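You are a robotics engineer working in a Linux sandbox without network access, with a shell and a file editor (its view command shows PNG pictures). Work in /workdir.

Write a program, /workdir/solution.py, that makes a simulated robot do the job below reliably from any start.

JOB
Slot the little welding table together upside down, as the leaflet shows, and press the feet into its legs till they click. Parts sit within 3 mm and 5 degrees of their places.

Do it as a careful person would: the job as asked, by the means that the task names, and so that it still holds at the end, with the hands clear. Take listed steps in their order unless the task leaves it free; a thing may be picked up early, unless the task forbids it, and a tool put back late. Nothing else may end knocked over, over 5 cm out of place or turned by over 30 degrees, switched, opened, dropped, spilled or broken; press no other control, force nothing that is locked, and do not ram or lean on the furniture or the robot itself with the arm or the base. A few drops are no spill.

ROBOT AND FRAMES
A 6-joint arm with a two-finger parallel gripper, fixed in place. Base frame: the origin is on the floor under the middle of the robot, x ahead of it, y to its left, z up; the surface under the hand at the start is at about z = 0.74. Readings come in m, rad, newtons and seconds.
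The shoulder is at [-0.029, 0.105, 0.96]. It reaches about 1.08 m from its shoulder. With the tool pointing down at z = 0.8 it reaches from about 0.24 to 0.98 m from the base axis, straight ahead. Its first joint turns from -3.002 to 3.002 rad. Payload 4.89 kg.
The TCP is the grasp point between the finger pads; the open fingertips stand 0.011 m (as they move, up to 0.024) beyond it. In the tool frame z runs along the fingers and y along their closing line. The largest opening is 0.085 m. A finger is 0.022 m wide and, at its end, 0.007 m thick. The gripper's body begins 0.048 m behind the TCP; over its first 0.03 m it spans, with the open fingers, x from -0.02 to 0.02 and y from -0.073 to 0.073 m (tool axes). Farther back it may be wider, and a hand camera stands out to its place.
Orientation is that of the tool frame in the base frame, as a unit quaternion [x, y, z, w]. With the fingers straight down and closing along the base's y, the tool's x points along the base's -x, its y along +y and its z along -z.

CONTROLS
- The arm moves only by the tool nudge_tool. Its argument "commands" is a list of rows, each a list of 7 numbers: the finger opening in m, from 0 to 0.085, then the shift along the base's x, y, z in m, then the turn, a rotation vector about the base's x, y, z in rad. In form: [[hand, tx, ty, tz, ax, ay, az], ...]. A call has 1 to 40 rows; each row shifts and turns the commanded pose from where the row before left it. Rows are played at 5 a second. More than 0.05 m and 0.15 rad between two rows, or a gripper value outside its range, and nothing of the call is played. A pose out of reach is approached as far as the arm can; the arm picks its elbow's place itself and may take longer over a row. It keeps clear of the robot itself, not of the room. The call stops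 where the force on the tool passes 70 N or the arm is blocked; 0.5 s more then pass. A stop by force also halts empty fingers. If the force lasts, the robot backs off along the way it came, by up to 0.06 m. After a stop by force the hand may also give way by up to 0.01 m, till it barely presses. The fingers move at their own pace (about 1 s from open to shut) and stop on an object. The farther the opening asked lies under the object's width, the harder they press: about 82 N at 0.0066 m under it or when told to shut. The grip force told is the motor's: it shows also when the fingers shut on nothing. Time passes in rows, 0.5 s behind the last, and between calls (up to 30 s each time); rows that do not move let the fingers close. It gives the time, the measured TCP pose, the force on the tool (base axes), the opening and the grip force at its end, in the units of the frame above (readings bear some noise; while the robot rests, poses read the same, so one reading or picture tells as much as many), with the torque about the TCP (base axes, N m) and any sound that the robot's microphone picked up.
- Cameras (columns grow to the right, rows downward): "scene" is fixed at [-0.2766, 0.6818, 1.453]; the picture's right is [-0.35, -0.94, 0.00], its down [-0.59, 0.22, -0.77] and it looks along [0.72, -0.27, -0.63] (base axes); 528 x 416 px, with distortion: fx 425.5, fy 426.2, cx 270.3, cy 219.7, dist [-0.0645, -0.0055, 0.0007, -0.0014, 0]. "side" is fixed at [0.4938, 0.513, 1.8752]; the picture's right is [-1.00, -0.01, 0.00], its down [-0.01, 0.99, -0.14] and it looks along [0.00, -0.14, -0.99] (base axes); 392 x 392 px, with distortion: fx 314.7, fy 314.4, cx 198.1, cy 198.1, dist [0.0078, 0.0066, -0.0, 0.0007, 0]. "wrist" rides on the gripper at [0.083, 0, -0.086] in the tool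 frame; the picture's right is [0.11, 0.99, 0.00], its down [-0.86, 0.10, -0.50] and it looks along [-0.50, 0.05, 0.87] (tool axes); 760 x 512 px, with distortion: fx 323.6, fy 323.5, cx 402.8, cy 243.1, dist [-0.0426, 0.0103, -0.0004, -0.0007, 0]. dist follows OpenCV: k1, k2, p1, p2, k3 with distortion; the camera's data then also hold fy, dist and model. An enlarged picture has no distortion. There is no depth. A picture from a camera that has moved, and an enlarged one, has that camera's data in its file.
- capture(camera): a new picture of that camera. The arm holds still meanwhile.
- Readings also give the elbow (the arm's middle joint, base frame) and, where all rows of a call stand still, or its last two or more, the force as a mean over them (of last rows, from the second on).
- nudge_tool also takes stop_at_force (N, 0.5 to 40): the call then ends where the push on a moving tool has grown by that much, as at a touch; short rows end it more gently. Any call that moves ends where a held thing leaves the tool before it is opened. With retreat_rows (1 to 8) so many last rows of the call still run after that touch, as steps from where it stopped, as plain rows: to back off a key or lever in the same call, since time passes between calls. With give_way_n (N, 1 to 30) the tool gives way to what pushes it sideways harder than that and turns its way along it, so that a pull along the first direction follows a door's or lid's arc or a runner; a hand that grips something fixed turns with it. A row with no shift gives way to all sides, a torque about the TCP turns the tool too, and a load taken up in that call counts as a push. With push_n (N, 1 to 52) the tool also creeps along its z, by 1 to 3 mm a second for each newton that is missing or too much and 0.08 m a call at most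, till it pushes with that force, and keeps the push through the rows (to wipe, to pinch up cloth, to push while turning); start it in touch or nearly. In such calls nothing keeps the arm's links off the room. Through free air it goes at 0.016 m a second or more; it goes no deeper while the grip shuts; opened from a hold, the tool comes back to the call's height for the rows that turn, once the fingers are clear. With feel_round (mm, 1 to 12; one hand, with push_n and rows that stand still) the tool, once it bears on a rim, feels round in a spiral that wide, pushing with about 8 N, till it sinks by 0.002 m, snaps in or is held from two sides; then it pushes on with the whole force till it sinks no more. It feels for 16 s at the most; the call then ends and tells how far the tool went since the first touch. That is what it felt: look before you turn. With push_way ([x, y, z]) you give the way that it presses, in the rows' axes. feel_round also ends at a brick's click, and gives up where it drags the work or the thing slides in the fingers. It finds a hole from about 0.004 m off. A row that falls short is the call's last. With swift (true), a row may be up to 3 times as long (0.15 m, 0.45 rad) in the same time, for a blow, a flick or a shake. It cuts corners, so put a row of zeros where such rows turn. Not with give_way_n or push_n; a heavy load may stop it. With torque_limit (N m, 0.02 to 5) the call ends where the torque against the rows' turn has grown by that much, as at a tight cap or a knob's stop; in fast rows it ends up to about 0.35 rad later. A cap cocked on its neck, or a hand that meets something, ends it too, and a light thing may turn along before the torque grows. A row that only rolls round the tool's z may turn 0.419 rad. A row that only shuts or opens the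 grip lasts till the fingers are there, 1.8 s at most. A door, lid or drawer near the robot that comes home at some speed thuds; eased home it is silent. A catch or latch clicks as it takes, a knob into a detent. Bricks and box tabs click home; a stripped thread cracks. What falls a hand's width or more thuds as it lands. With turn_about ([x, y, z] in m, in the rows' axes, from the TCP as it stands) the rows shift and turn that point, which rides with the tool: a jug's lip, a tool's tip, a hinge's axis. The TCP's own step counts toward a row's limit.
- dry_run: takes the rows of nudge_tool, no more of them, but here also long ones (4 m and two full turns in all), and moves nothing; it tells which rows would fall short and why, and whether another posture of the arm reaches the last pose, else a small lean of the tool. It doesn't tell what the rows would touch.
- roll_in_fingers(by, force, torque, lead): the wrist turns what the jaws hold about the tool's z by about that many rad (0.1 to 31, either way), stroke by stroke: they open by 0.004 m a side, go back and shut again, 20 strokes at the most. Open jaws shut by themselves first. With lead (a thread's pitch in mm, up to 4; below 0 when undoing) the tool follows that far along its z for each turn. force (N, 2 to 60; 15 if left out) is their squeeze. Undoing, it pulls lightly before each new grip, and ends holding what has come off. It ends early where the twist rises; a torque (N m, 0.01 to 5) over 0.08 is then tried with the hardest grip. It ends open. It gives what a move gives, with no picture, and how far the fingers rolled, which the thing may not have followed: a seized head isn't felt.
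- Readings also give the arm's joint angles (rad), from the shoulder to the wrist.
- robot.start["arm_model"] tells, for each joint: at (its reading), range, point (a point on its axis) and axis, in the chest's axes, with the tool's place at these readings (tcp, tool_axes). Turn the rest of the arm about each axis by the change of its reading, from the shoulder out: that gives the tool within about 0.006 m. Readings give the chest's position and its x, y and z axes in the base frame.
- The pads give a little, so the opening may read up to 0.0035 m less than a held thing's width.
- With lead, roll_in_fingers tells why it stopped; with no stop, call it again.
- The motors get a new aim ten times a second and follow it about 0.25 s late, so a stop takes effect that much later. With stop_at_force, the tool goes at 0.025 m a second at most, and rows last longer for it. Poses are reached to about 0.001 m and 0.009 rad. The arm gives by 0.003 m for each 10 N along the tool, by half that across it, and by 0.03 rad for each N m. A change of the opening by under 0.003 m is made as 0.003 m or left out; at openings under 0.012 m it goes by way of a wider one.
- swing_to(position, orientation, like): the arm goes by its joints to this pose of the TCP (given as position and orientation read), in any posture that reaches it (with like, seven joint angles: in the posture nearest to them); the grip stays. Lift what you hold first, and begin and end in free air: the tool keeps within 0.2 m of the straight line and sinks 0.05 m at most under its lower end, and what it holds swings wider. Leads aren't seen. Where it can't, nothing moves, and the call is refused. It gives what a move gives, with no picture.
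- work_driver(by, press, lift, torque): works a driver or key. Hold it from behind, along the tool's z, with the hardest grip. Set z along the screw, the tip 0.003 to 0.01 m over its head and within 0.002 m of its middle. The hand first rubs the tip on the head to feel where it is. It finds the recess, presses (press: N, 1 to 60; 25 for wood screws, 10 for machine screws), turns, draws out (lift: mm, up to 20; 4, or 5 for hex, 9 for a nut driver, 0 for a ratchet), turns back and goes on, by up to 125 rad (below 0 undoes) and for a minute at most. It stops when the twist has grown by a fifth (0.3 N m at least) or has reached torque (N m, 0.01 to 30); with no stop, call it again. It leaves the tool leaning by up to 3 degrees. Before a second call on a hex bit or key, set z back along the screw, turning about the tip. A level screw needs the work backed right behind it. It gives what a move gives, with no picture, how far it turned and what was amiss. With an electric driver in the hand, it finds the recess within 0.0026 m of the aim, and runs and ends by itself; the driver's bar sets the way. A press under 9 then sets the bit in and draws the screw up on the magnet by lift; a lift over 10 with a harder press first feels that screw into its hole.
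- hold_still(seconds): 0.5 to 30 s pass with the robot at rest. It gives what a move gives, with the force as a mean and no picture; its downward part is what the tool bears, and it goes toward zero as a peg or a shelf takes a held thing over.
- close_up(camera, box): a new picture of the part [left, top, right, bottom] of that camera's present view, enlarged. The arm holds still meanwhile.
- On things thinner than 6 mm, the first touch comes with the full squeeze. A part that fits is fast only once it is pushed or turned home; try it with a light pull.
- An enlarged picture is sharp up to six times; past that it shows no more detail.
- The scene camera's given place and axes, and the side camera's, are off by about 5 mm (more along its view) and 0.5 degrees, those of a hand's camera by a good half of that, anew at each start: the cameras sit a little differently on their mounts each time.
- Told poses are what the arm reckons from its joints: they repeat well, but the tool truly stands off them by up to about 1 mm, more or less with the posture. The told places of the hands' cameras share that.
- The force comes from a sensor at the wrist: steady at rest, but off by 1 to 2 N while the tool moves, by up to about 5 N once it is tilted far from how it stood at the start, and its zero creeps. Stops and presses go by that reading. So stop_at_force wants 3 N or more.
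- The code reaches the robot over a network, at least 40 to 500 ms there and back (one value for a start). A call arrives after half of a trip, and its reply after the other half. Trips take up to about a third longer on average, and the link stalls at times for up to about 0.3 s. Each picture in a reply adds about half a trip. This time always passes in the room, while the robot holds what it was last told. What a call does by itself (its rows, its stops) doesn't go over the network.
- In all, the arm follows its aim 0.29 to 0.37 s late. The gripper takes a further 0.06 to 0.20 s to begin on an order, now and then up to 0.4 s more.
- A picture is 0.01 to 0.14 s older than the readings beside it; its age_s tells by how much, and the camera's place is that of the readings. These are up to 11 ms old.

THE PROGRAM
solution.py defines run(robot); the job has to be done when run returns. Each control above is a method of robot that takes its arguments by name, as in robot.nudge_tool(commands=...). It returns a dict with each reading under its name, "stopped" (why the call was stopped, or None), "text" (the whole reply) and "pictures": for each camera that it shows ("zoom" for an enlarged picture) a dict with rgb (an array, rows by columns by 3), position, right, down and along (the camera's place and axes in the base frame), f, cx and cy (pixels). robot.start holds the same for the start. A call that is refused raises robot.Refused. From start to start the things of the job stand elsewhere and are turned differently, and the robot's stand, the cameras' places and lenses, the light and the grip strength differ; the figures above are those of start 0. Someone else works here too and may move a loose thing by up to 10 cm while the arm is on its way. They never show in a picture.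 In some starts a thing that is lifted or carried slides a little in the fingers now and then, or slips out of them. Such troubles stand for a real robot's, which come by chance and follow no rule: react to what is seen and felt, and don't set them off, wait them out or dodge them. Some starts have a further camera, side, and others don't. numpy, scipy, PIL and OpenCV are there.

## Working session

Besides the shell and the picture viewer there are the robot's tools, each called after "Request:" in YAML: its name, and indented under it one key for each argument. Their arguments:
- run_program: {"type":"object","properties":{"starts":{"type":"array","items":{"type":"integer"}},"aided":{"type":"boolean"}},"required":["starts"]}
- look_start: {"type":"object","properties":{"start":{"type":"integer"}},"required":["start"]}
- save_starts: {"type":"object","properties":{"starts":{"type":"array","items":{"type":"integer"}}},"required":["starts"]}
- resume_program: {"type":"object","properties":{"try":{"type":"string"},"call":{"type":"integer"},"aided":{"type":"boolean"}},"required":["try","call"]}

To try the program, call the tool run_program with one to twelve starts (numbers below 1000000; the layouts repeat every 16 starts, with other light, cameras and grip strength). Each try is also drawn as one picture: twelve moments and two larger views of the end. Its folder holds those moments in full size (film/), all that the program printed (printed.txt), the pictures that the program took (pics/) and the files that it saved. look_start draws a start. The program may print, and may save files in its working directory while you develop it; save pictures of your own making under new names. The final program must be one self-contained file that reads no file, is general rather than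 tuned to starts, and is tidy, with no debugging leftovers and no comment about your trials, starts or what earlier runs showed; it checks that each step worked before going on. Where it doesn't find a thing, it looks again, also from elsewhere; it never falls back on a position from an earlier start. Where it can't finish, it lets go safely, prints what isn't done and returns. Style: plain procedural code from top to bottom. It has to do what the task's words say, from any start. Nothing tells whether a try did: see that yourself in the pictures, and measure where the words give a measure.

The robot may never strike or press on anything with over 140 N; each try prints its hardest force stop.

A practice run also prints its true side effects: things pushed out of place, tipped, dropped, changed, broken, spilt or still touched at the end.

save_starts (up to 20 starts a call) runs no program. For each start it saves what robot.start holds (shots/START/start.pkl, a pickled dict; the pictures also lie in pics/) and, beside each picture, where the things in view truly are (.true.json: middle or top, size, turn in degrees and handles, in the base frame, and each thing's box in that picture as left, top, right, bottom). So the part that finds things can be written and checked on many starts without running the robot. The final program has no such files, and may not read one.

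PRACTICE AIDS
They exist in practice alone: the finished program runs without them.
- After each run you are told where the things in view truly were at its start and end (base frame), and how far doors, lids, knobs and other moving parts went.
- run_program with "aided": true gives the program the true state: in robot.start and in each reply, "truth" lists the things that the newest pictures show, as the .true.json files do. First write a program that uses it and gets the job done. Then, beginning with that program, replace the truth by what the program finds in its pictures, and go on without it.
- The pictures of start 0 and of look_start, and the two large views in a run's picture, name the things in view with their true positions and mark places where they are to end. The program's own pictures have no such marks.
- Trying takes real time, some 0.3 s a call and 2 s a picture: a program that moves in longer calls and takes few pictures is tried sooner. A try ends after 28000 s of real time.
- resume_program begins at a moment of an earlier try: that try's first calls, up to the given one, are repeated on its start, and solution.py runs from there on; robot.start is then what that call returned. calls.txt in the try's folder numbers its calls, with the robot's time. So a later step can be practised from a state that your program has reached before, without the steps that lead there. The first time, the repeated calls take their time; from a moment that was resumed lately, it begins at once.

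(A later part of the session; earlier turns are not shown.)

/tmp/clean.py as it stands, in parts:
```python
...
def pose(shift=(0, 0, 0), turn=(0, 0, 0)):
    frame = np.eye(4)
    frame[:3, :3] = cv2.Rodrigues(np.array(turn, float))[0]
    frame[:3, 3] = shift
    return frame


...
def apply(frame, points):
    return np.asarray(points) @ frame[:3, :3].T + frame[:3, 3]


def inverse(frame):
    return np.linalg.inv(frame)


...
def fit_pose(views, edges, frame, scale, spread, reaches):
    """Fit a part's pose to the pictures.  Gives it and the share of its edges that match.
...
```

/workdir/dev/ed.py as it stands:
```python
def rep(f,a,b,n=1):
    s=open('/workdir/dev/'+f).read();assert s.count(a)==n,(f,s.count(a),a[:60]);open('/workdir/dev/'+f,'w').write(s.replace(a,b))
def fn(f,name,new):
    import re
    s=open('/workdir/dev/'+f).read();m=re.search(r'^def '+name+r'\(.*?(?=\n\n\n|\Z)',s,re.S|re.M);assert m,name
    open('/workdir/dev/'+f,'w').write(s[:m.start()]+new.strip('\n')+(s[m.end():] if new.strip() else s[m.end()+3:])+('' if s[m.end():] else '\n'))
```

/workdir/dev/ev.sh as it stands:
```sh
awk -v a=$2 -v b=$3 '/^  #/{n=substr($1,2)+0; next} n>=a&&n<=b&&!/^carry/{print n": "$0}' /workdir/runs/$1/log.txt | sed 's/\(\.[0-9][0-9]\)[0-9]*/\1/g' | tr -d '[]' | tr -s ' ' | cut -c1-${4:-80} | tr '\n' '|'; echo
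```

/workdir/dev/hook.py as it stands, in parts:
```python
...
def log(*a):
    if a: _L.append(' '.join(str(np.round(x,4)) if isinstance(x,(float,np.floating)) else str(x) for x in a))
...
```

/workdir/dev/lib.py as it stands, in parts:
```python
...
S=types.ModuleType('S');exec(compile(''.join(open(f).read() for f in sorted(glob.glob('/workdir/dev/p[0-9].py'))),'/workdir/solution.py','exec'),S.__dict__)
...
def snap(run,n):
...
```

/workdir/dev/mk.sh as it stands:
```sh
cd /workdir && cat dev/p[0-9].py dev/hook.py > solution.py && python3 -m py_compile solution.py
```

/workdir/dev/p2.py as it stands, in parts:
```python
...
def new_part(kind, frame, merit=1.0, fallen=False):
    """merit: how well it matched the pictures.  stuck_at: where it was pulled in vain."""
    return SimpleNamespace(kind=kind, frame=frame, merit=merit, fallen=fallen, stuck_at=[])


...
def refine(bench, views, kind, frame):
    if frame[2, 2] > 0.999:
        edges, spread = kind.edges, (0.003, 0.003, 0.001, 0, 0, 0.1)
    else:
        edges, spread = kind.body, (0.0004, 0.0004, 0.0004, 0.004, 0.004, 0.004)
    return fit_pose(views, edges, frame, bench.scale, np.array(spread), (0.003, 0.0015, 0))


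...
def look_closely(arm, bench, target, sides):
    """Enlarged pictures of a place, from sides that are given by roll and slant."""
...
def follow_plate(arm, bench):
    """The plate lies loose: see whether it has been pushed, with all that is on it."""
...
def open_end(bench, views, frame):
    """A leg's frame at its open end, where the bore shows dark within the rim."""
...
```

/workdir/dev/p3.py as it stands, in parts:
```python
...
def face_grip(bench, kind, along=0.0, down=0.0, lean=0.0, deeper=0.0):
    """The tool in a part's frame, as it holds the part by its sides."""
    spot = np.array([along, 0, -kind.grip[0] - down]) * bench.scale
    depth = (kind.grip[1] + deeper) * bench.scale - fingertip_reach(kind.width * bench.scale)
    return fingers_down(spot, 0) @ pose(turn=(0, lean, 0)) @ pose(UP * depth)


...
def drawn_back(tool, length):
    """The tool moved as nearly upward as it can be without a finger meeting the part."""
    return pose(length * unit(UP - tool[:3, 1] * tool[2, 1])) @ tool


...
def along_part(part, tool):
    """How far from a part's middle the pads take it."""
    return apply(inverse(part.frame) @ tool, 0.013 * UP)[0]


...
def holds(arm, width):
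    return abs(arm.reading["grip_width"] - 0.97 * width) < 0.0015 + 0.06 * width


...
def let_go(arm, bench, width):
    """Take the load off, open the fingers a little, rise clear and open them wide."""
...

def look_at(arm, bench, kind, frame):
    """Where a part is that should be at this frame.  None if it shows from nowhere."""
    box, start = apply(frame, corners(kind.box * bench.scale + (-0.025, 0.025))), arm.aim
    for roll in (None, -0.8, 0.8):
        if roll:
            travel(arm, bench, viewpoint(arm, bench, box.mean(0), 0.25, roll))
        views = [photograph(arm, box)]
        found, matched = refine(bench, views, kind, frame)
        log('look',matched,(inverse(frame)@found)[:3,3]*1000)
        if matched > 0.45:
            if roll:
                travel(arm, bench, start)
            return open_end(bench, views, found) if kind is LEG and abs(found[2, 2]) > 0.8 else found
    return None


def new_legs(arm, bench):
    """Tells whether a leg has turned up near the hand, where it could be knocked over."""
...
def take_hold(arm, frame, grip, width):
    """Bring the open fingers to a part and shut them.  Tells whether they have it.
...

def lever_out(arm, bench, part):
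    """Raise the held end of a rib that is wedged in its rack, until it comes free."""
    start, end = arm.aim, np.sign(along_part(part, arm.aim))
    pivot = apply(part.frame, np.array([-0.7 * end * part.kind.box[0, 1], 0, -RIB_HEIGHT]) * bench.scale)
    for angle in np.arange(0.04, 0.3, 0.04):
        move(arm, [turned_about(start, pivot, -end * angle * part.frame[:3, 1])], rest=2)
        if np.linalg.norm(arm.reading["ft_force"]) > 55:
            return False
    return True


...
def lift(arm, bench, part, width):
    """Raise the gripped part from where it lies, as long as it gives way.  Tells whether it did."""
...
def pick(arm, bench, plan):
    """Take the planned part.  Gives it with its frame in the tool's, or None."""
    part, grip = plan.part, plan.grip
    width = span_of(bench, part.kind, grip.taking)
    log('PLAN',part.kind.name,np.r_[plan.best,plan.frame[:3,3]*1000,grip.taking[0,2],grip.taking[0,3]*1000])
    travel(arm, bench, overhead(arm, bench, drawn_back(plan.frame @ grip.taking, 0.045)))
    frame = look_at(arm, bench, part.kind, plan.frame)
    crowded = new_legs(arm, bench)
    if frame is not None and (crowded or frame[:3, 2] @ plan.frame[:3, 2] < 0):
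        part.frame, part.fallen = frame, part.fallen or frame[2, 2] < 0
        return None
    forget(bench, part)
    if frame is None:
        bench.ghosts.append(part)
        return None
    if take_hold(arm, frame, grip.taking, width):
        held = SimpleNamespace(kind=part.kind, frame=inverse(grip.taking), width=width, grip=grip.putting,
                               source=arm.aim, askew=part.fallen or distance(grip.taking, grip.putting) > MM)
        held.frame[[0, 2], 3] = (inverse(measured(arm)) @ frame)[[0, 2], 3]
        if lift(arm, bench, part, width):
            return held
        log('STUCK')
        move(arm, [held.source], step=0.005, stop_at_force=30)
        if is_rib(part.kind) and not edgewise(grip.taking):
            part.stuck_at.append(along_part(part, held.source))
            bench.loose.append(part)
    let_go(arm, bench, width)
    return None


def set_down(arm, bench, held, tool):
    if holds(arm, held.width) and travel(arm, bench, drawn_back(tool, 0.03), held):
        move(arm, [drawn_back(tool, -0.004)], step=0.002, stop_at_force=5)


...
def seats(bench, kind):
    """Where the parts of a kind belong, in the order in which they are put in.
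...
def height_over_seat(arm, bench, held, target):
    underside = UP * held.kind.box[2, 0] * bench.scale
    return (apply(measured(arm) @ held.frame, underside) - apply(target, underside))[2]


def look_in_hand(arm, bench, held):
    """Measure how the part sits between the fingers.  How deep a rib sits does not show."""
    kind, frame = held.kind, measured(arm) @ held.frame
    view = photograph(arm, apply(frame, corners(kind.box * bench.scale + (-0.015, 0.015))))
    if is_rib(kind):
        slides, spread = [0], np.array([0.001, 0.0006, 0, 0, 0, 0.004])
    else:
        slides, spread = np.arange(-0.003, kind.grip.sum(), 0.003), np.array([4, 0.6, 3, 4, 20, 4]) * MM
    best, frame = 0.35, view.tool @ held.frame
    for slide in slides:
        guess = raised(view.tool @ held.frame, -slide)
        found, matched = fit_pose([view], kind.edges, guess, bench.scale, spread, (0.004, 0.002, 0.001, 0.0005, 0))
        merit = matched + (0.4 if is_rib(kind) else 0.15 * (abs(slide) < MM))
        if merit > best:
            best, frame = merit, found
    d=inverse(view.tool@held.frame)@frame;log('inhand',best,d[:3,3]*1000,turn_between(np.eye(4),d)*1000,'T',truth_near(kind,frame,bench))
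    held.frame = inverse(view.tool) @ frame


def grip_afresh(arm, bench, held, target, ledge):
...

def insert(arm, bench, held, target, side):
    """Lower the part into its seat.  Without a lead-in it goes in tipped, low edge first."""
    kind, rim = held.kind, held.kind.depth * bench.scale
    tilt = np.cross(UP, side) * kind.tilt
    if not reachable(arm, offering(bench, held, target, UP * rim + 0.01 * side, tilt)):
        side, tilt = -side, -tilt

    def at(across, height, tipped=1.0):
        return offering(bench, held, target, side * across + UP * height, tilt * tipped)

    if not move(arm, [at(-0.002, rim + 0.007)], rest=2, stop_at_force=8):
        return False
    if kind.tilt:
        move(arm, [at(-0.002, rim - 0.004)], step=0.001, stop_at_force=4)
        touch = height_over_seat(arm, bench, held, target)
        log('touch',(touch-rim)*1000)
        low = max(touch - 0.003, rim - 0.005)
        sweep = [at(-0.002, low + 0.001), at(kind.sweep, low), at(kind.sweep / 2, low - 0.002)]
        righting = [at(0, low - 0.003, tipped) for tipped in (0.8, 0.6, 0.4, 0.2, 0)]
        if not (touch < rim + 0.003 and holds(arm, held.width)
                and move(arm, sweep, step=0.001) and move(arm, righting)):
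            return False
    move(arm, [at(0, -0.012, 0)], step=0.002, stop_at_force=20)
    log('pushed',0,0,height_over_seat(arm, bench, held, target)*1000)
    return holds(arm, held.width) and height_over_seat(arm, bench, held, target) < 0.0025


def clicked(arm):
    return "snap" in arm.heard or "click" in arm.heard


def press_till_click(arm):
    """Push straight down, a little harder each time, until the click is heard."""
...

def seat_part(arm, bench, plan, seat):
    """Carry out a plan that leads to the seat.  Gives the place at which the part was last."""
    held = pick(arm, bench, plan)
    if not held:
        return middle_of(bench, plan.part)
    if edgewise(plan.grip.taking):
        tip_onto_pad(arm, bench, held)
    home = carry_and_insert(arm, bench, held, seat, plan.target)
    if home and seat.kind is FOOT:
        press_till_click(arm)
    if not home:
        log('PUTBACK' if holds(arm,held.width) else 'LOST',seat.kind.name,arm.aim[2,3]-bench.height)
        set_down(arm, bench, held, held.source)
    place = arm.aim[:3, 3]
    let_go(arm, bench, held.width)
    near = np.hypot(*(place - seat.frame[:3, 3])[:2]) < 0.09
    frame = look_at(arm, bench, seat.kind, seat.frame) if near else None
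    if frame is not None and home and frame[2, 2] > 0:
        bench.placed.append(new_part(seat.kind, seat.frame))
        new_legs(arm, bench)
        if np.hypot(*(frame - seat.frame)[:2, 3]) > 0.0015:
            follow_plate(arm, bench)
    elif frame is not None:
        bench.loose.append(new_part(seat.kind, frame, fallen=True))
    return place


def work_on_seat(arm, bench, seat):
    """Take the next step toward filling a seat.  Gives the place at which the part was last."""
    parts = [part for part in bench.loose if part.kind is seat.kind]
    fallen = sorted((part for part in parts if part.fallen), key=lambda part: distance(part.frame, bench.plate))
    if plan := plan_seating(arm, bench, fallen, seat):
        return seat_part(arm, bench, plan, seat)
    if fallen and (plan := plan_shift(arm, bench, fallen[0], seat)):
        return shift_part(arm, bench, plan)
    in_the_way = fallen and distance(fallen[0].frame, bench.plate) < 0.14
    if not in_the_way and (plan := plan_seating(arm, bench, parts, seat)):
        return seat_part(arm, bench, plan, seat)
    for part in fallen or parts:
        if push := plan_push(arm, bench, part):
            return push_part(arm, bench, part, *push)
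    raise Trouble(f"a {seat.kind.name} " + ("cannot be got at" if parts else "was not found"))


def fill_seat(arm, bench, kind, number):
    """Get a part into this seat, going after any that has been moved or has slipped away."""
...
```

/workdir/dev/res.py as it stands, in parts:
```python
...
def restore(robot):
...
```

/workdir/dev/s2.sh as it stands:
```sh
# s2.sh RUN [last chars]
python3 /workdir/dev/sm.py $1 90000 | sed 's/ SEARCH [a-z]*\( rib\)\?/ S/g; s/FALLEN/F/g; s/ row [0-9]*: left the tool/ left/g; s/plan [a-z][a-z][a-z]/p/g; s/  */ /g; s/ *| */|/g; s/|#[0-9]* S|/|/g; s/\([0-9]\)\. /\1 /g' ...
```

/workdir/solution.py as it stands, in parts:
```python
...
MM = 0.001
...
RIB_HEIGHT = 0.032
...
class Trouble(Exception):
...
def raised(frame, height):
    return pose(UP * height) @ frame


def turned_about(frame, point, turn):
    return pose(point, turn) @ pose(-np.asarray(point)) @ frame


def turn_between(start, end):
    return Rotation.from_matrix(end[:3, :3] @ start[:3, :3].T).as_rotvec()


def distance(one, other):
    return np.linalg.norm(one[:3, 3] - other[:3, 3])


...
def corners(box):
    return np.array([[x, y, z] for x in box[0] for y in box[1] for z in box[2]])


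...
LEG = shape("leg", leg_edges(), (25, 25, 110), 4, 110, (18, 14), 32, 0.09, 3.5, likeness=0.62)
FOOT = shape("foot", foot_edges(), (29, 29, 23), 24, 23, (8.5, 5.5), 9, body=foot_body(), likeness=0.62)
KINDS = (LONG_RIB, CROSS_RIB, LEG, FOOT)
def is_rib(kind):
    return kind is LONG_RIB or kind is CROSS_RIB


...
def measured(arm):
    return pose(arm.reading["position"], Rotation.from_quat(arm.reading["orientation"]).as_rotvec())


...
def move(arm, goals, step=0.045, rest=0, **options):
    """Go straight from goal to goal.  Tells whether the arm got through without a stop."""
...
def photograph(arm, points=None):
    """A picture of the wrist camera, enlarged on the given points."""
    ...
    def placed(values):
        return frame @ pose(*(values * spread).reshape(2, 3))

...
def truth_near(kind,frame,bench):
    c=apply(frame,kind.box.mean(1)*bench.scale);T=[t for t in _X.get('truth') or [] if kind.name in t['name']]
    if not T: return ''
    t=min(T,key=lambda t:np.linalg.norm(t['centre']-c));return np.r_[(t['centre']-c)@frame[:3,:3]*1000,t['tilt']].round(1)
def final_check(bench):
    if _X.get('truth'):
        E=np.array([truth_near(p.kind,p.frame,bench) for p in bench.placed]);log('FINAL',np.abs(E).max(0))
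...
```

View /workdir/dev/foot.png

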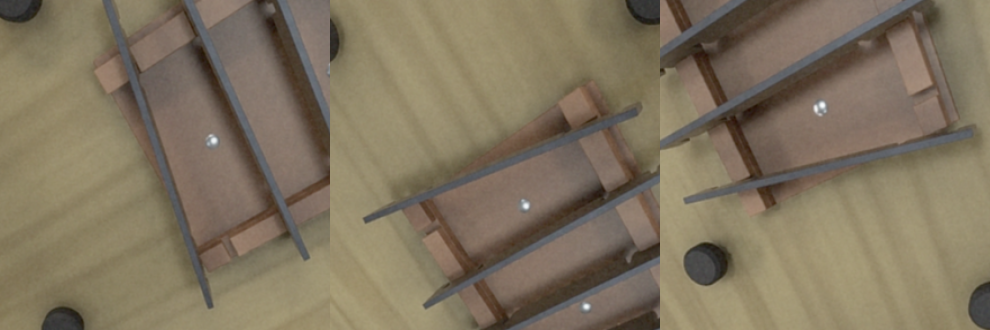

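```bash
cd /workdir; sh dev/ev.sh 020_start14 195 283 48 | cut -c1-900; awk '/^  #/{n=substr($1,2)+0} n>=205&&n<=280' runs/020_start14/log.txt | tr -d ',[]' | awk '/^  #/ && $14>5 && $5<0.12 {print $1,$4,$5,$6,"F",$7,$8,$9,"T",$10,$11,$12,$13,$15,$18}' | head -30
```

```text
197: inhand 1.4 -0.01 0.55 -0. -0. 0. 0.7 T 0.4 |199: pushed 0 0 -0.61|205: look 0.87 -0.28 -0.11 -0.35|206: PLAN cross rib 0.9 768.85 31.86 785.56 0. -|208: look 0.94 -0.03 0.05 -0.25|221: STUCK|228: PLAN cross rib 0.9 768.85 31.86 785.56 0. 6|230: look 0.0 -2.47 -0.22 0.06|232: look 0.0 0. -0.13 0.02|234: look 0.22 1.45 -0.63 0.08|235: SEARCH cross rib|241: FALLEN 0.84 0.3 -0.6 1. 4. |241: PLAN cross rib None|241: PLAN cross rib None|241: PLAN cross rib None|241: PLAN cross rib None|241: DRAG -18.66 -7.2 0. |249: SEARCH cross rib|255: FALLEN 0.89 0.9 0.6 -0.8 4. |255: PLAN cross rib None|255: PLAN cross rib None|255: PLAN cross rib None|255: PLAN cross rib None|255: DRAG -18.66 -7.2 0. |263: SEARCH cross rib|269: FALLEN 0.84 -1.4 0.3 1.6 4. |269: PLAN cross rib None|269: PLAN cross rib None|269: PLAN cross rib None|269: PLAN cross rib None|269: DRAG -18.66 -7.2 0. |277: SEARCH cross ri
#213 0.8336 0.0581 0.7962 F -1.0 2.0 -0.1 T 0.05 0.0 0.15 0.0041  
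#214 0.8329 0.0581 0.7967 F 10.2 3.0 -9.4 T -0.21 0.5 0.01 0.0036  
#215 0.8317 0.0574 0.7981 F 15.0 4.6 -16.4 T -0.25 0.33 0.02 0.0036  
#216 0.8304 0.0573 0.7997 F 17.0 2.7 -23.3 T 0.04 0.0 0.01 0.0036  
#217 0.8293 0.0564 0.8017 F 20.9 4.7 -30.1 T -0.1 -0.11 -0.03 0.0036  
#218 0.8277 0.0559 0.804 F 24.3 6.0 -34.2 T -0.03 -0.39 -0.03 0.0036  
#219 0.8201 0.0575 0.8218 F -0.3 10.4 -7.6 T 0.46 -0.7 0.91 0.0041  
#220 0.8172 0.0557 0.8274 F 0.3 9.7 -6.8 T 0.42 -0.69 0.91 0.0041  
#221 0.8091 0.0529 0.8478 F -1.2 3.8 4.3 T -0.28 0.51 0.61 0.0041 stopped 9:
#222 0.8276 0.0604 0.8081 F -2.3 5.1 24.8 T 0.19 -0.41 0.51 0.0041  
#223 0.8273 0.0604 0.8081 F 3.8 4.7 4.9 T 0.21 -0.62 0.5 0.0041  
#242 0.841 0.0155 0.9942 F -0.6 -0.2 0.1 T 0.04 -0.11 0.01 0.0  
#243 0.7597 0.0341 0.8508 F -0.4 -0.4 0.0 T 0.05 -0.07 0.02 0.0  
#244 0.7602 0.0342 0.8149 F 0.1 -0.7 1.2 T 0.04 0.04 0.01 0.0 stopped 24:
#245 0.7602 0.0339 0.8147 F -2.4 -1.3 7.9 T 0.11 -0.05 0.01 0.0  
#246 0.7422 0.028 0.8134 F 2.2 0.8 5.2 T 0.08 -0.03 0.01 0.0  
#247 0.7404 0.0278 0.8504 F 0.3 0.0 -0.7 T 0.0 0.01 -0.02 0.0  
#248 0.7412 0.0274 0.9124 F -0.1 0.2 -0.4 T -0.03 -0.04 -0.01 0.0  
#256 0.8326 0.0178 0.9932 F -1.0 -0.3 -0.1 T 0.06 -0.14 0.02 0.0  
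#257 0.7606 0.0358 0.8487 F -0.1 -0.6 -0.3 T 0.07 -0.03 0.0 0.0  
#258 0.7611 0.0352 0.8149 F -0.8 -0.1 1.1 T 0.0 -0.03 0.01 0.0 stopped 23:
#259 0.7611 0.035 0.8147 F -2.7 -0.3 7.4 T 0.01 -0.04 0.02 0.0  
#260 0.743 0.0286 0.8133 F 2.7 0.9 4.5 T 0.04 -0.02 0.01 0.0  
#261 0.7416 0.0281 0.8502 F 0.5 -0.4 -0.5 T 0.04 0.04 0.0 0.0  
#262 0.7419 0.0283 0.9126 F -0.1 -0.6 -0.6 T 0.09 -0.03 -0.01 0.0  
#270 0.834 0.0182 0.9932 F -0.3 0.0 -0.7 T 0.01 -0.04 0.03 0.0  
#271 0.7607 0.0349 0.851 F 0.0 -0.4 -0.5 T 0.06 -0.02 0.02 0.0  
#272 0.7605 0.0345 0.8151 F -0.5 -0.5 1.8 T 0.06 -0.01 0.02 0.0 stopped 23:
#273 0.7604 0.0345 0.8149 F -2.5 -1.3 9.0 T 0.11 0.01 0.03 0.0  
#274 0.7433 0.0284 0.8135 F 1.4 1.9 4.9 T 0.03 -0.16 0.02 0.0  
```

```bash
cd /workdir/dev; cat > t25.py <<'E'
from lib import *
import re
num=lambda l:[float(x) for x in re.findall(r'-?\d+\.?\d*(?:e[-+]?\d+)?',l)]
R={};J=[]
for d in sorted(glob.glob('/workdir/runs/02[7-9]*')):
    c=[]
    for l in open(d+'/log.txt'):
        if l.startswith('  #'):
            n=int(num(l)[0])
            if 'picture' not in l: c.append(num(l))
        if l.startswith('PLAN'): k=l[5:8];pl=num(l)
        if l.startswith('inhand') and k in('lon','cro') and '029' in d and abs(pl[4])<.01: J.append((os.path.basename(d),n,k))
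        if l.startswith('pushed'): R.setdefault(k,[]).append((c[-2][8],num(l)[2],c[-1][13]))
for k,r in R.items():
    r=np.array(r);print(k,'Fz before',np.sort(r[:,0])[[0,len(r)//2,-6,-5,-4,-3,-2,-1]],'pushed',np.percentile(r[:,1],(5,50,65)))
res={}
for run,n,k in J[::2]+[('029_start201',98,'lon'),('029_start202',117,'lon'),('029_start200',101,'lon')]:
    arm,b,views=snap(run,n);v=views(n,n)[0];K=S.LONG_RIB if k=='lon' else S.CROSS_RIB
    f=v.tool@S.inverse(S.face_grip(b,K));c=S.apply(f,K.box.mean(1)*b.scale)
    t=min((t for t in v.truth if K.name in t['name']),key=lambda t:np.linalg.norm(t['centre']-c));x0=(t['centre']-c)@f[:3,0]
    for off in (0,.007,-.007,.004,-.011):
        g=f@S.pose((x0+off,0,0));o=[]
        for s in np.arange(-.012,.013,.003):
            F,m=S.fit_pose([v],K.edges,g@S.pose((s,0,0)),b.scale,np.array([0.001,0.0006,0,0,0,0.004]),(0.004,0.002,0.001,0.0005,0))
            o.append((max(m+.15,.7) if abs(s)<1e-4 else m-5*abs(s),(S.inverse(f)@F)[0,3]-x0))
        res.setdefault((k,off),[]).append(max(o)[1]*1000)
for k,r in res.items(): r=np.array(r);print(k,len(r),r[abs(r)>2].round().astype(int))
E
python3 t25.py
```

```text
lon Fz before [-4.5 -2.3 -1.2 -1.1 -1.  -0.9 -0.9  8.9] pushed [-4.57 -0.03  0.13]
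cro Fz before [-2.8 -1.4 -0.3 -0.3 -0.2 -0.2  0.2  0.4] pushed [-2.35 -0.35 -0.25]
leg Fz before [-5.7 -1.9 -0.4 -0.4 -0.3 -0.1  0.1  0.8] pushed [-3.16 -0.25 -0.15]
foo Fz before [-1.7 -0.2  0.9  1.   1.3  1.4  1.6  4.6] pushed [-0.18  1.03  8.06]
('lon', 0) 26 []
('lon', 0.007) 26 [8 8 7 8 3 8 7 8]
('lon', -0.007) 26 [-7 -7  3 -7 -7 -7]
('lon', 0.004) 26 [3 4 7 3 4 4 3]
('lon', -0.011) 26 [ -9 -11  -9 -11 -11  -9]
('cro', 0) 21 []
('cro', 0.007) 21 [2 5 3 5 7 7]
('cro', -0.007) 21 [  2   3  -2  -7  -8  -9  -7  -9  -7  -9  -7 -14  -8]
('cro', 0.004) 21 [2 3 3 3 4 4]
('cro', -0.011) 21 [ -8  -8 -10 -11  -9 -13  -9 -11 -14 -12]
```

```bash
cd /workdir/dev; cp p3.py bak5_p3.txt; cp p2.py bak5_p2.txt; cat > /tmp/e.py <<'E'
import sys;sys.path.insert(0,'/workdir/dev')
from ed import *
fn('p3.py','look_in_hand','''def look_in_hand(arm, bench, held):
    """Measure how the part sits between the fingers.  How deep a rib sits does not show."""
    kind, frame = held.kind, measured(arm) @ held.frame
    view = photograph(arm, apply(frame, corners(kind.box * bench.scale + (-0.015, 0.015))))
    frame = view.tool @ held.frame
    if is_rib(kind):
        slid = [frame @ pose((along, 0, 0)) for along in np.linspace(-0.012, 0.012, 9)]
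        spread = np.array([1, 0.6, 0, 0, 0, 4]) * MM
    else:
        slid = [raised(frame, -down) for down in np.arange(-0.003, kind.grip.sum(), 0.003)]
        spread = np.array([4, 0.6, 3, 4, 20, 4]) * MM
    fits = [fit_pose([view], kind.edges, guess, bench.scale, spread, (0.004, 0.002, 0.001, 0.0005, 0))
            for guess in [frame] + slid]
    unmoved = fits[0][0], max(fits[0][1] + 0.15, 0.74 * is_rib(kind))
    _f=frame;log()
    frame, _ = max([unmoved, (frame, 0.35)] + fits, key=lambda fit: fit[1])
    d=inverse(_f)@frame;log('inhand',_,d[:3,3]*1000,turn_between(np.eye(4),d)*1000,'T',truth_near(kind,frame,bench))
    held.frame = inverse(view.tool) @ frame
''')
rep('p3.py','''        if not (touch < rim + 0.003 and holds(arm, held.width)
                and move(arm, sweep, step=0.001) and move(arm, righting)):
            return False
    move(arm, [at(0, -0.012, 0)], step=0.002, stop_at_force=20)
''','''        if not (touch < rim + 0.003 and holds(arm, held.width) and move(arm, sweep, step=0.001)
                and move(arm, righting) and arm.reading["ft_force"][2] < 5):
            log('RIM',arm.reading["ft_force"])
            return False
    push = 20 if kind is FOOT else float(np.clip(0.45 * arm.reading["finger_force"], 9, 20))
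    move(arm, [at(0, -0.012, 0)], step=0.002, stop_at_force=push)
''')
fn('p3.py','lever_out','''def lever_out(arm, bench, part, width):
    """Slowly raise the held end of a wedged rib, as hard as the grip bears.  Tells whether it came free."""
    start, end, angle = arm.aim, np.sign(along_part(part, arm.aim)), 0
    pivot = apply(part.frame, np.array([-0.7 * end * part.kind.box[0, 1], 0, -RIB_HEIGHT]) * bench.scale)
    for _ in range(45):
        if not holds(arm, width) or measured(arm)[2, 3] > start[2, 3] + 0.016:
            break
        if np.linalg.norm(arm.reading["ft_force"]) < min(0.5 * arm.reading["finger_force"], 40):
            angle += 0.012
        move(arm, [turned_about(start, pivot, -end * angle * part.frame[:3, 1])], rest=4)
    return holds(arm, width) and arm.reading["ft_force"][2] > -5
''')
fn('p3.py','lift','''def lift(arm, width):
    """Raise the gripped part from where it lies, as long as it gives way.  Tells whether it did."""
    goal, reached = drawn_back(arm.aim, 0.04), arm.aim
    while not move(arm, [goal], step=0.005, stop_at_force=30) and holds(arm, width):
        if distance(reached, arm.aim) < 0.004:
            return False
        reached = arm.aim
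    return holds(arm, width)
''')
s=open('/workdir/dev/p3.py').read()
a=s.index("    if take_hold(arm, frame, grip.taking, width):\n");b=s.index("\n\n\ndef set_down")
s=s[:a]+'''    stuck = take_hold(arm, frame, grip.taking, width)
    if stuck and part.stuck_at:
        stuck = not lever_out(arm, bench, part, width)
        log('LEVER',stuck)
    elif stuck:
        held = SimpleNamespace(kind=part.kind, frame=inverse(grip.taking), width=width, grip=grip.putting,
                               source=arm.aim, askew=part.fallen or distance(grip.taking, grip.putting) > MM)
        held.frame[[0, 2], 3] = (inverse(measured(arm)) @ frame)[[0, 2], 3]
        if lift(arm, width):
            return held
        log('STUCK',holds(arm,width))
        if holds(arm, width):
            move(arm, [held.source], step=0.005, stop_at_force=30)
    let_go(arm, bench, width)
    if stuck and is_rib(part.kind) and frame[2, 2] > 0.99 and look_at(arm, bench, part.kind, frame) is not None:
        part.stuck_at.append(along_part(part, frame @ grip.taking))
        bench.loose.append(part)
    return None'''+s[b:]
open('/workdir/dev/p3.py','w').write(s)
rep('p3.py','''    stuck = take_hold(arm, frame, grip.taking, width)
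    if stuck and part.stuck_at:
        stuck = not lever_out(arm, bench, part, width)
        log('LEVER',stuck)
    elif stuck:''','''    gripped, freed = take_hold(arm, frame, grip.taking, width), False
    if gripped and part.stuck_at:
        freed = lever_out(arm, bench, part, width)
        log('LEVER',freed)
    elif gripped:''')
rep('p3.py','''    if stuck and is_rib(part.kind) and frame[2, 2] > 0.99 and look_at(arm, bench, part.kind, frame) is not None:
''','''    wedged = gripped and not freed and is_rib(part.kind) and frame[2, 2] > 0.99
    if wedged and look_at(arm, bench, part.kind, frame) is not None:
''')
rep('p3.py','def look_at(arm, bench, kind, frame):','def look_at(arm, bench, kind, frame, least=0.45):')
rep('p3.py','if matched > 0.45:','if matched > least:')
s=open('/workdir/dev/p3.py').read()
a=s.index("    near = np.hypot(*(place - seat.frame");b=s.index("\n\n\ndef work_on_seat")
s=s[:a]+'''    if np.hypot(*(place - seat.frame[:3, 3])[:2]) < 0.09:
        check_seat(arm, bench, seat, home)
    return place'''+s[b:]
open('/workdir/dev/p3.py','w').write(s)
rep('p3.py','def seat_part(arm, bench, plan, seat):','''def check_seat(arm, bench, seat, felt_home):
    """Note the part as placed if it is seen in its seat.  In doubt, look from three sides."""
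    kind, place = seat.kind, seat.frame
    frame = look_at(arm, bench, kind, place, 0.6) if felt_home else None
    if frame is None or distance(frame, place) > 0.0018:
        on_plate = inverse(bench.plate) @ place
        follow_plate(arm, bench)
        place = bench.plate @ on_plate
        views = look_closely(arm, bench, place[:3, 3], ((1.5, 0), (0, 0.3), (-1.5, 0)))
        frame, matched = max((refine(bench, views, kind, raised(place, rise)) for rise in np.arange(0, 0.01, 0.003)),
                             key=lambda fit: fit[1])
        log('CHECK',matched,(inverse(place)@frame)[:3,3]*1000,truth_near(kind,place,bench))
        if matched < 0.6:
            return
        frame = open_end(bench, views, frame) if kind is LEG else frame
    if distance(frame, place) < 0.0027:
        bench.placed.append(new_part(kind, place))
        new_legs(arm, bench)
    else:
        bench.loose.append(new_part(kind, frame, fallen=True))


def seat_part(arm, bench, plan, seat):''')
E
python3 /tmp/e.py; cat > x5.py <<'E'
def run(robot):
    arm,bench=restore(robot)
    kind=KINDS[len(bench.placed)//4]
    while KINDS[min(3,len(bench.placed)//4)] is kind and len(bench.placed)<16: fill_seat(arm,bench,kind,len(bench.placed)%4)
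    photograph(arm);final_check(bench)
E
cd ..; python3 dev/res.py 029_start206 dev/x5.py 136; python3 -m py_compile solution.py
```

```text
(no output)
```

Request:
resume_program:
  try: "029_start206"
  call: 136
  aided: true

```text
start 206: the program ran to its end; ended at 585 s after 141 calls; force stops 0; side effects: none; picture: runs/030_start206/film.png
truly, at the start (base frame, m): long rib middle [0.373, 0.548, 0.767], turned -57.0 degrees; cross rib middle [0.704, 0.14, 0.771], turned -57.0 degrees; table leg middle [0.42, 0.756, 0.796], turned -33.0 degrees; long rib middle [0.406, 0.569, 0.767], turned -57.0 degrees; cross rib middle [0.725, 0.107, 0.771], turned -57.0 degrees; table leg middle [0.594, 0.647, 0.796], turned -37.0 degrees; long rib middle [0.438, 0.59, 0.767], turned -57.0 degrees; cross rib middle [0.741, 0.072, 0.771], turned -58.0 degrees; table leg middle [0.527, 0.613, 0.796], turned -46.0 degrees; long rib middle [0.47, 0.61, 0.767], turned -57.0 degrees; cross rib middle [0.768, 0.031, 0.771], turned -68.0 degrees; table leg middle [0.598, 0.593, 0.796], turned -79.0 degrees; rubber foot middle [0.75, 0.258, 0.754], turned -19.0 degrees; rubber foot middle [1.011, 0.164, 0.754], turned -133.0 degrees; rubber foot middle [0.688, -0.05, 0.754], turned -132.0 degrees; rubber foot middle [0.88, -0.034, 0.754], turned -11.0 degrees
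truly, at the end (base frame, m): long rib middle [0.579, 0.312, 0.762], turned -97.0 degrees; cross rib middle [0.632, 0.379, 0.766], turned -97.0 degrees; table leg middle [0.42, 0.756, 0.796], turned -33.0 degrees; long rib middle [0.551, 0.315, 0.762], turned -97.0 degrees; cross rib middle [0.635, 0.408, 0.766], turned -96.0 degrees; table leg middle [0.594, 0.647, 0.796], turned -37.0 degrees; long rib middle [0.667, 0.302, 0.762], turned -97.0 degrees; cross rib middle [0.615, 0.234, 0.766], turned -97.0 degrees; table leg middle [0.527, 0.613, 0.796], turned -46.0 degrees; long rib middle [0.696, 0.299, 0.762], turned -97.0 degrees; cross rib middle [0.611, 0.205, 0.766], turned -97.0 degrees; table leg middle [0.598, 0.593, 0.796], turned -79.0 degrees; rubber foot middle [0.75, 0.258, 0.754], turned -19.0 degrees; rubber foot middle [1.011, 0.164, 0.754], turned -133.0 degrees; rubber foot middle [0.688, -0.05, 0.754], turned -132.0 degrees; rubber foot middle [0.88, -0.034, 0.754], turned -11.0 degrees
```

```bash
cd /workdir; sh dev/s2.sh 030 600; n=$(awk '/^  #/{n=substr($1,2)+0} /LEVER/{print n; exit}' runs/030_start206/log.txt); awk -v m=$n '/^  #/{n=substr($1,2)+0} n>=m-24&&n<=m&&(m-n)%3==0' runs/030_start206/log.txt | tr -d ',[]' | awk '/^  #/ && $14>5 {print $1,$4,$5,$6,"F",$7,$8,$9,$13}'
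```

```text
030_start206 plans 6 grip 32.1 clicks 0|#9 left|#9 STUCK False|#79 p 0.9 0.0 -69|#99 LEVER True|#114 F 0.88 1 -0.1 2.4 4.|#125 REGRIP -2.70|#141 FINAL 1 0.4 0.3 0 
#87 0.8321 0.0573 0.7961 F -0.4 0.4 -1.8 0.0035
#90 0.831 0.0567 0.7979 F 1.9 2.8 -8.3 0.0035
#93 0.8298 0.0562 0.8006 F 3.7 0.2 -12.2 0.0035
#96 0.8276 0.0557 0.8057 F 3.7 1.6 -12.7 0.0035
#99 0.8233 0.0585 0.8146 F -8.9 9.1 -3.0 0.004
```

```bash
cd /workdir/dev; cat > t26.py <<'E'
from lib import *
import re
res={}
for d in sorted(glob.glob('/workdir/runs/02[78]*')):
    run=os.path.basename(d);pics=[];J=[]
    for l in open(d+'/log.txt'):
        if 'picture' in l: pics.append(int(l.split()[0][1:]))
        if l.startswith('plate'): J.append(pics[-2:])
    for a,z in J[:12:2]:
        arm,b,views=snap(run,z);V=views(a,z)
        for K in S.KINDS[min(3,len(b.placed)//4):][:2]:
            for seat in S.seats(b,K):
                c=S.apply(seat.frame,K.box.mean(1)*b.scale);dd=min(np.linalg.norm(t['centre']-c) for t in V[0].truth if K.name in t['name'])
                f,m=max((S.refine(b,V,K,S.raised(seat.frame,r)) for r in np.arange(0,.01,.003)),key=lambda f:f[1])
                res.setdefault((K.name,bool(dd<.004)),[]).append((m,S.distance(f,seat.frame)*1000))
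for k,r in sorted(res.items()): r=np.array(r);print(k,len(r),np.sort(r[:,0])[:4] if k[1] else np.sort(r[:,0])[-4:],np.sort(r[:,1])[-4:] if k[1] else '')
E
python3 t26.py
```

```text
('cross rib', False) 37 [0.41 0.42 0.42 0.5 ] 
('cross rib', True) 11 [0.95 0.97 0.99 0.99] [0.8  0.81 0.84 1.2 ]
('foot', False) 28 [0.38 0.42 0.44 0.5 ] 
('foot', True) 5 [0.9  0.91 0.95 0.98] [0.6  0.92 1.05 1.5 ]
('leg', False) 59 [0.33 0.33 0.37 0.46] 
('leg', True) 21 [0.71 0.82 0.83 0.83] [1.13 1.33 1.48 1.57]
('long rib', False) 15 [0.2  0.2  0.2  0.24] 
('long rib', True) 5 [0.99 1.   1.   1.  ] [0.59 0.75 0.8  0.85]
```

```bash
cd /workdir/dev; cat > /tmp/e.py <<'E'
import sys;sys.path.insert(0,'/workdir/dev')
from ed import *
rep('p3.py','''    return holds(arm, held.width) and height_over_seat(arm, bench, held, target) < 0.0025


def clicked(arm):
    return "snap" in arm.heard or "click" in arm.heard
''','''    return clicked(arm) or holds(arm, held.width) and height_over_seat(arm, bench, held, target) < 0.0025
''')
rep('p3.py','def insert(arm','''def clicked(arm):
    return "snap" in arm.heard or "click" in arm.heard


def insert(arm''')
rep('p3.py','        if matched < 0.6:\n','        if matched < 0.6 and not clicked(arm):\n')
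rep('p3.py','    if distance(frame, place) < 0.0027:','    if distance(frame, place) < 0.003 or clicked(arm):')
E
python3 /tmp/e.py; grep -h -o "'heard': '[^']*'" ../runs/02[3-9]*/log.txt | sort | uniq -c; sh mk.sh
```

```text
     85 'heard': 'snap'
     14 'heard': 'thud'
      1 'heard': 'thud, thud'
      1 'heard': 'thud, thud, thud'
```

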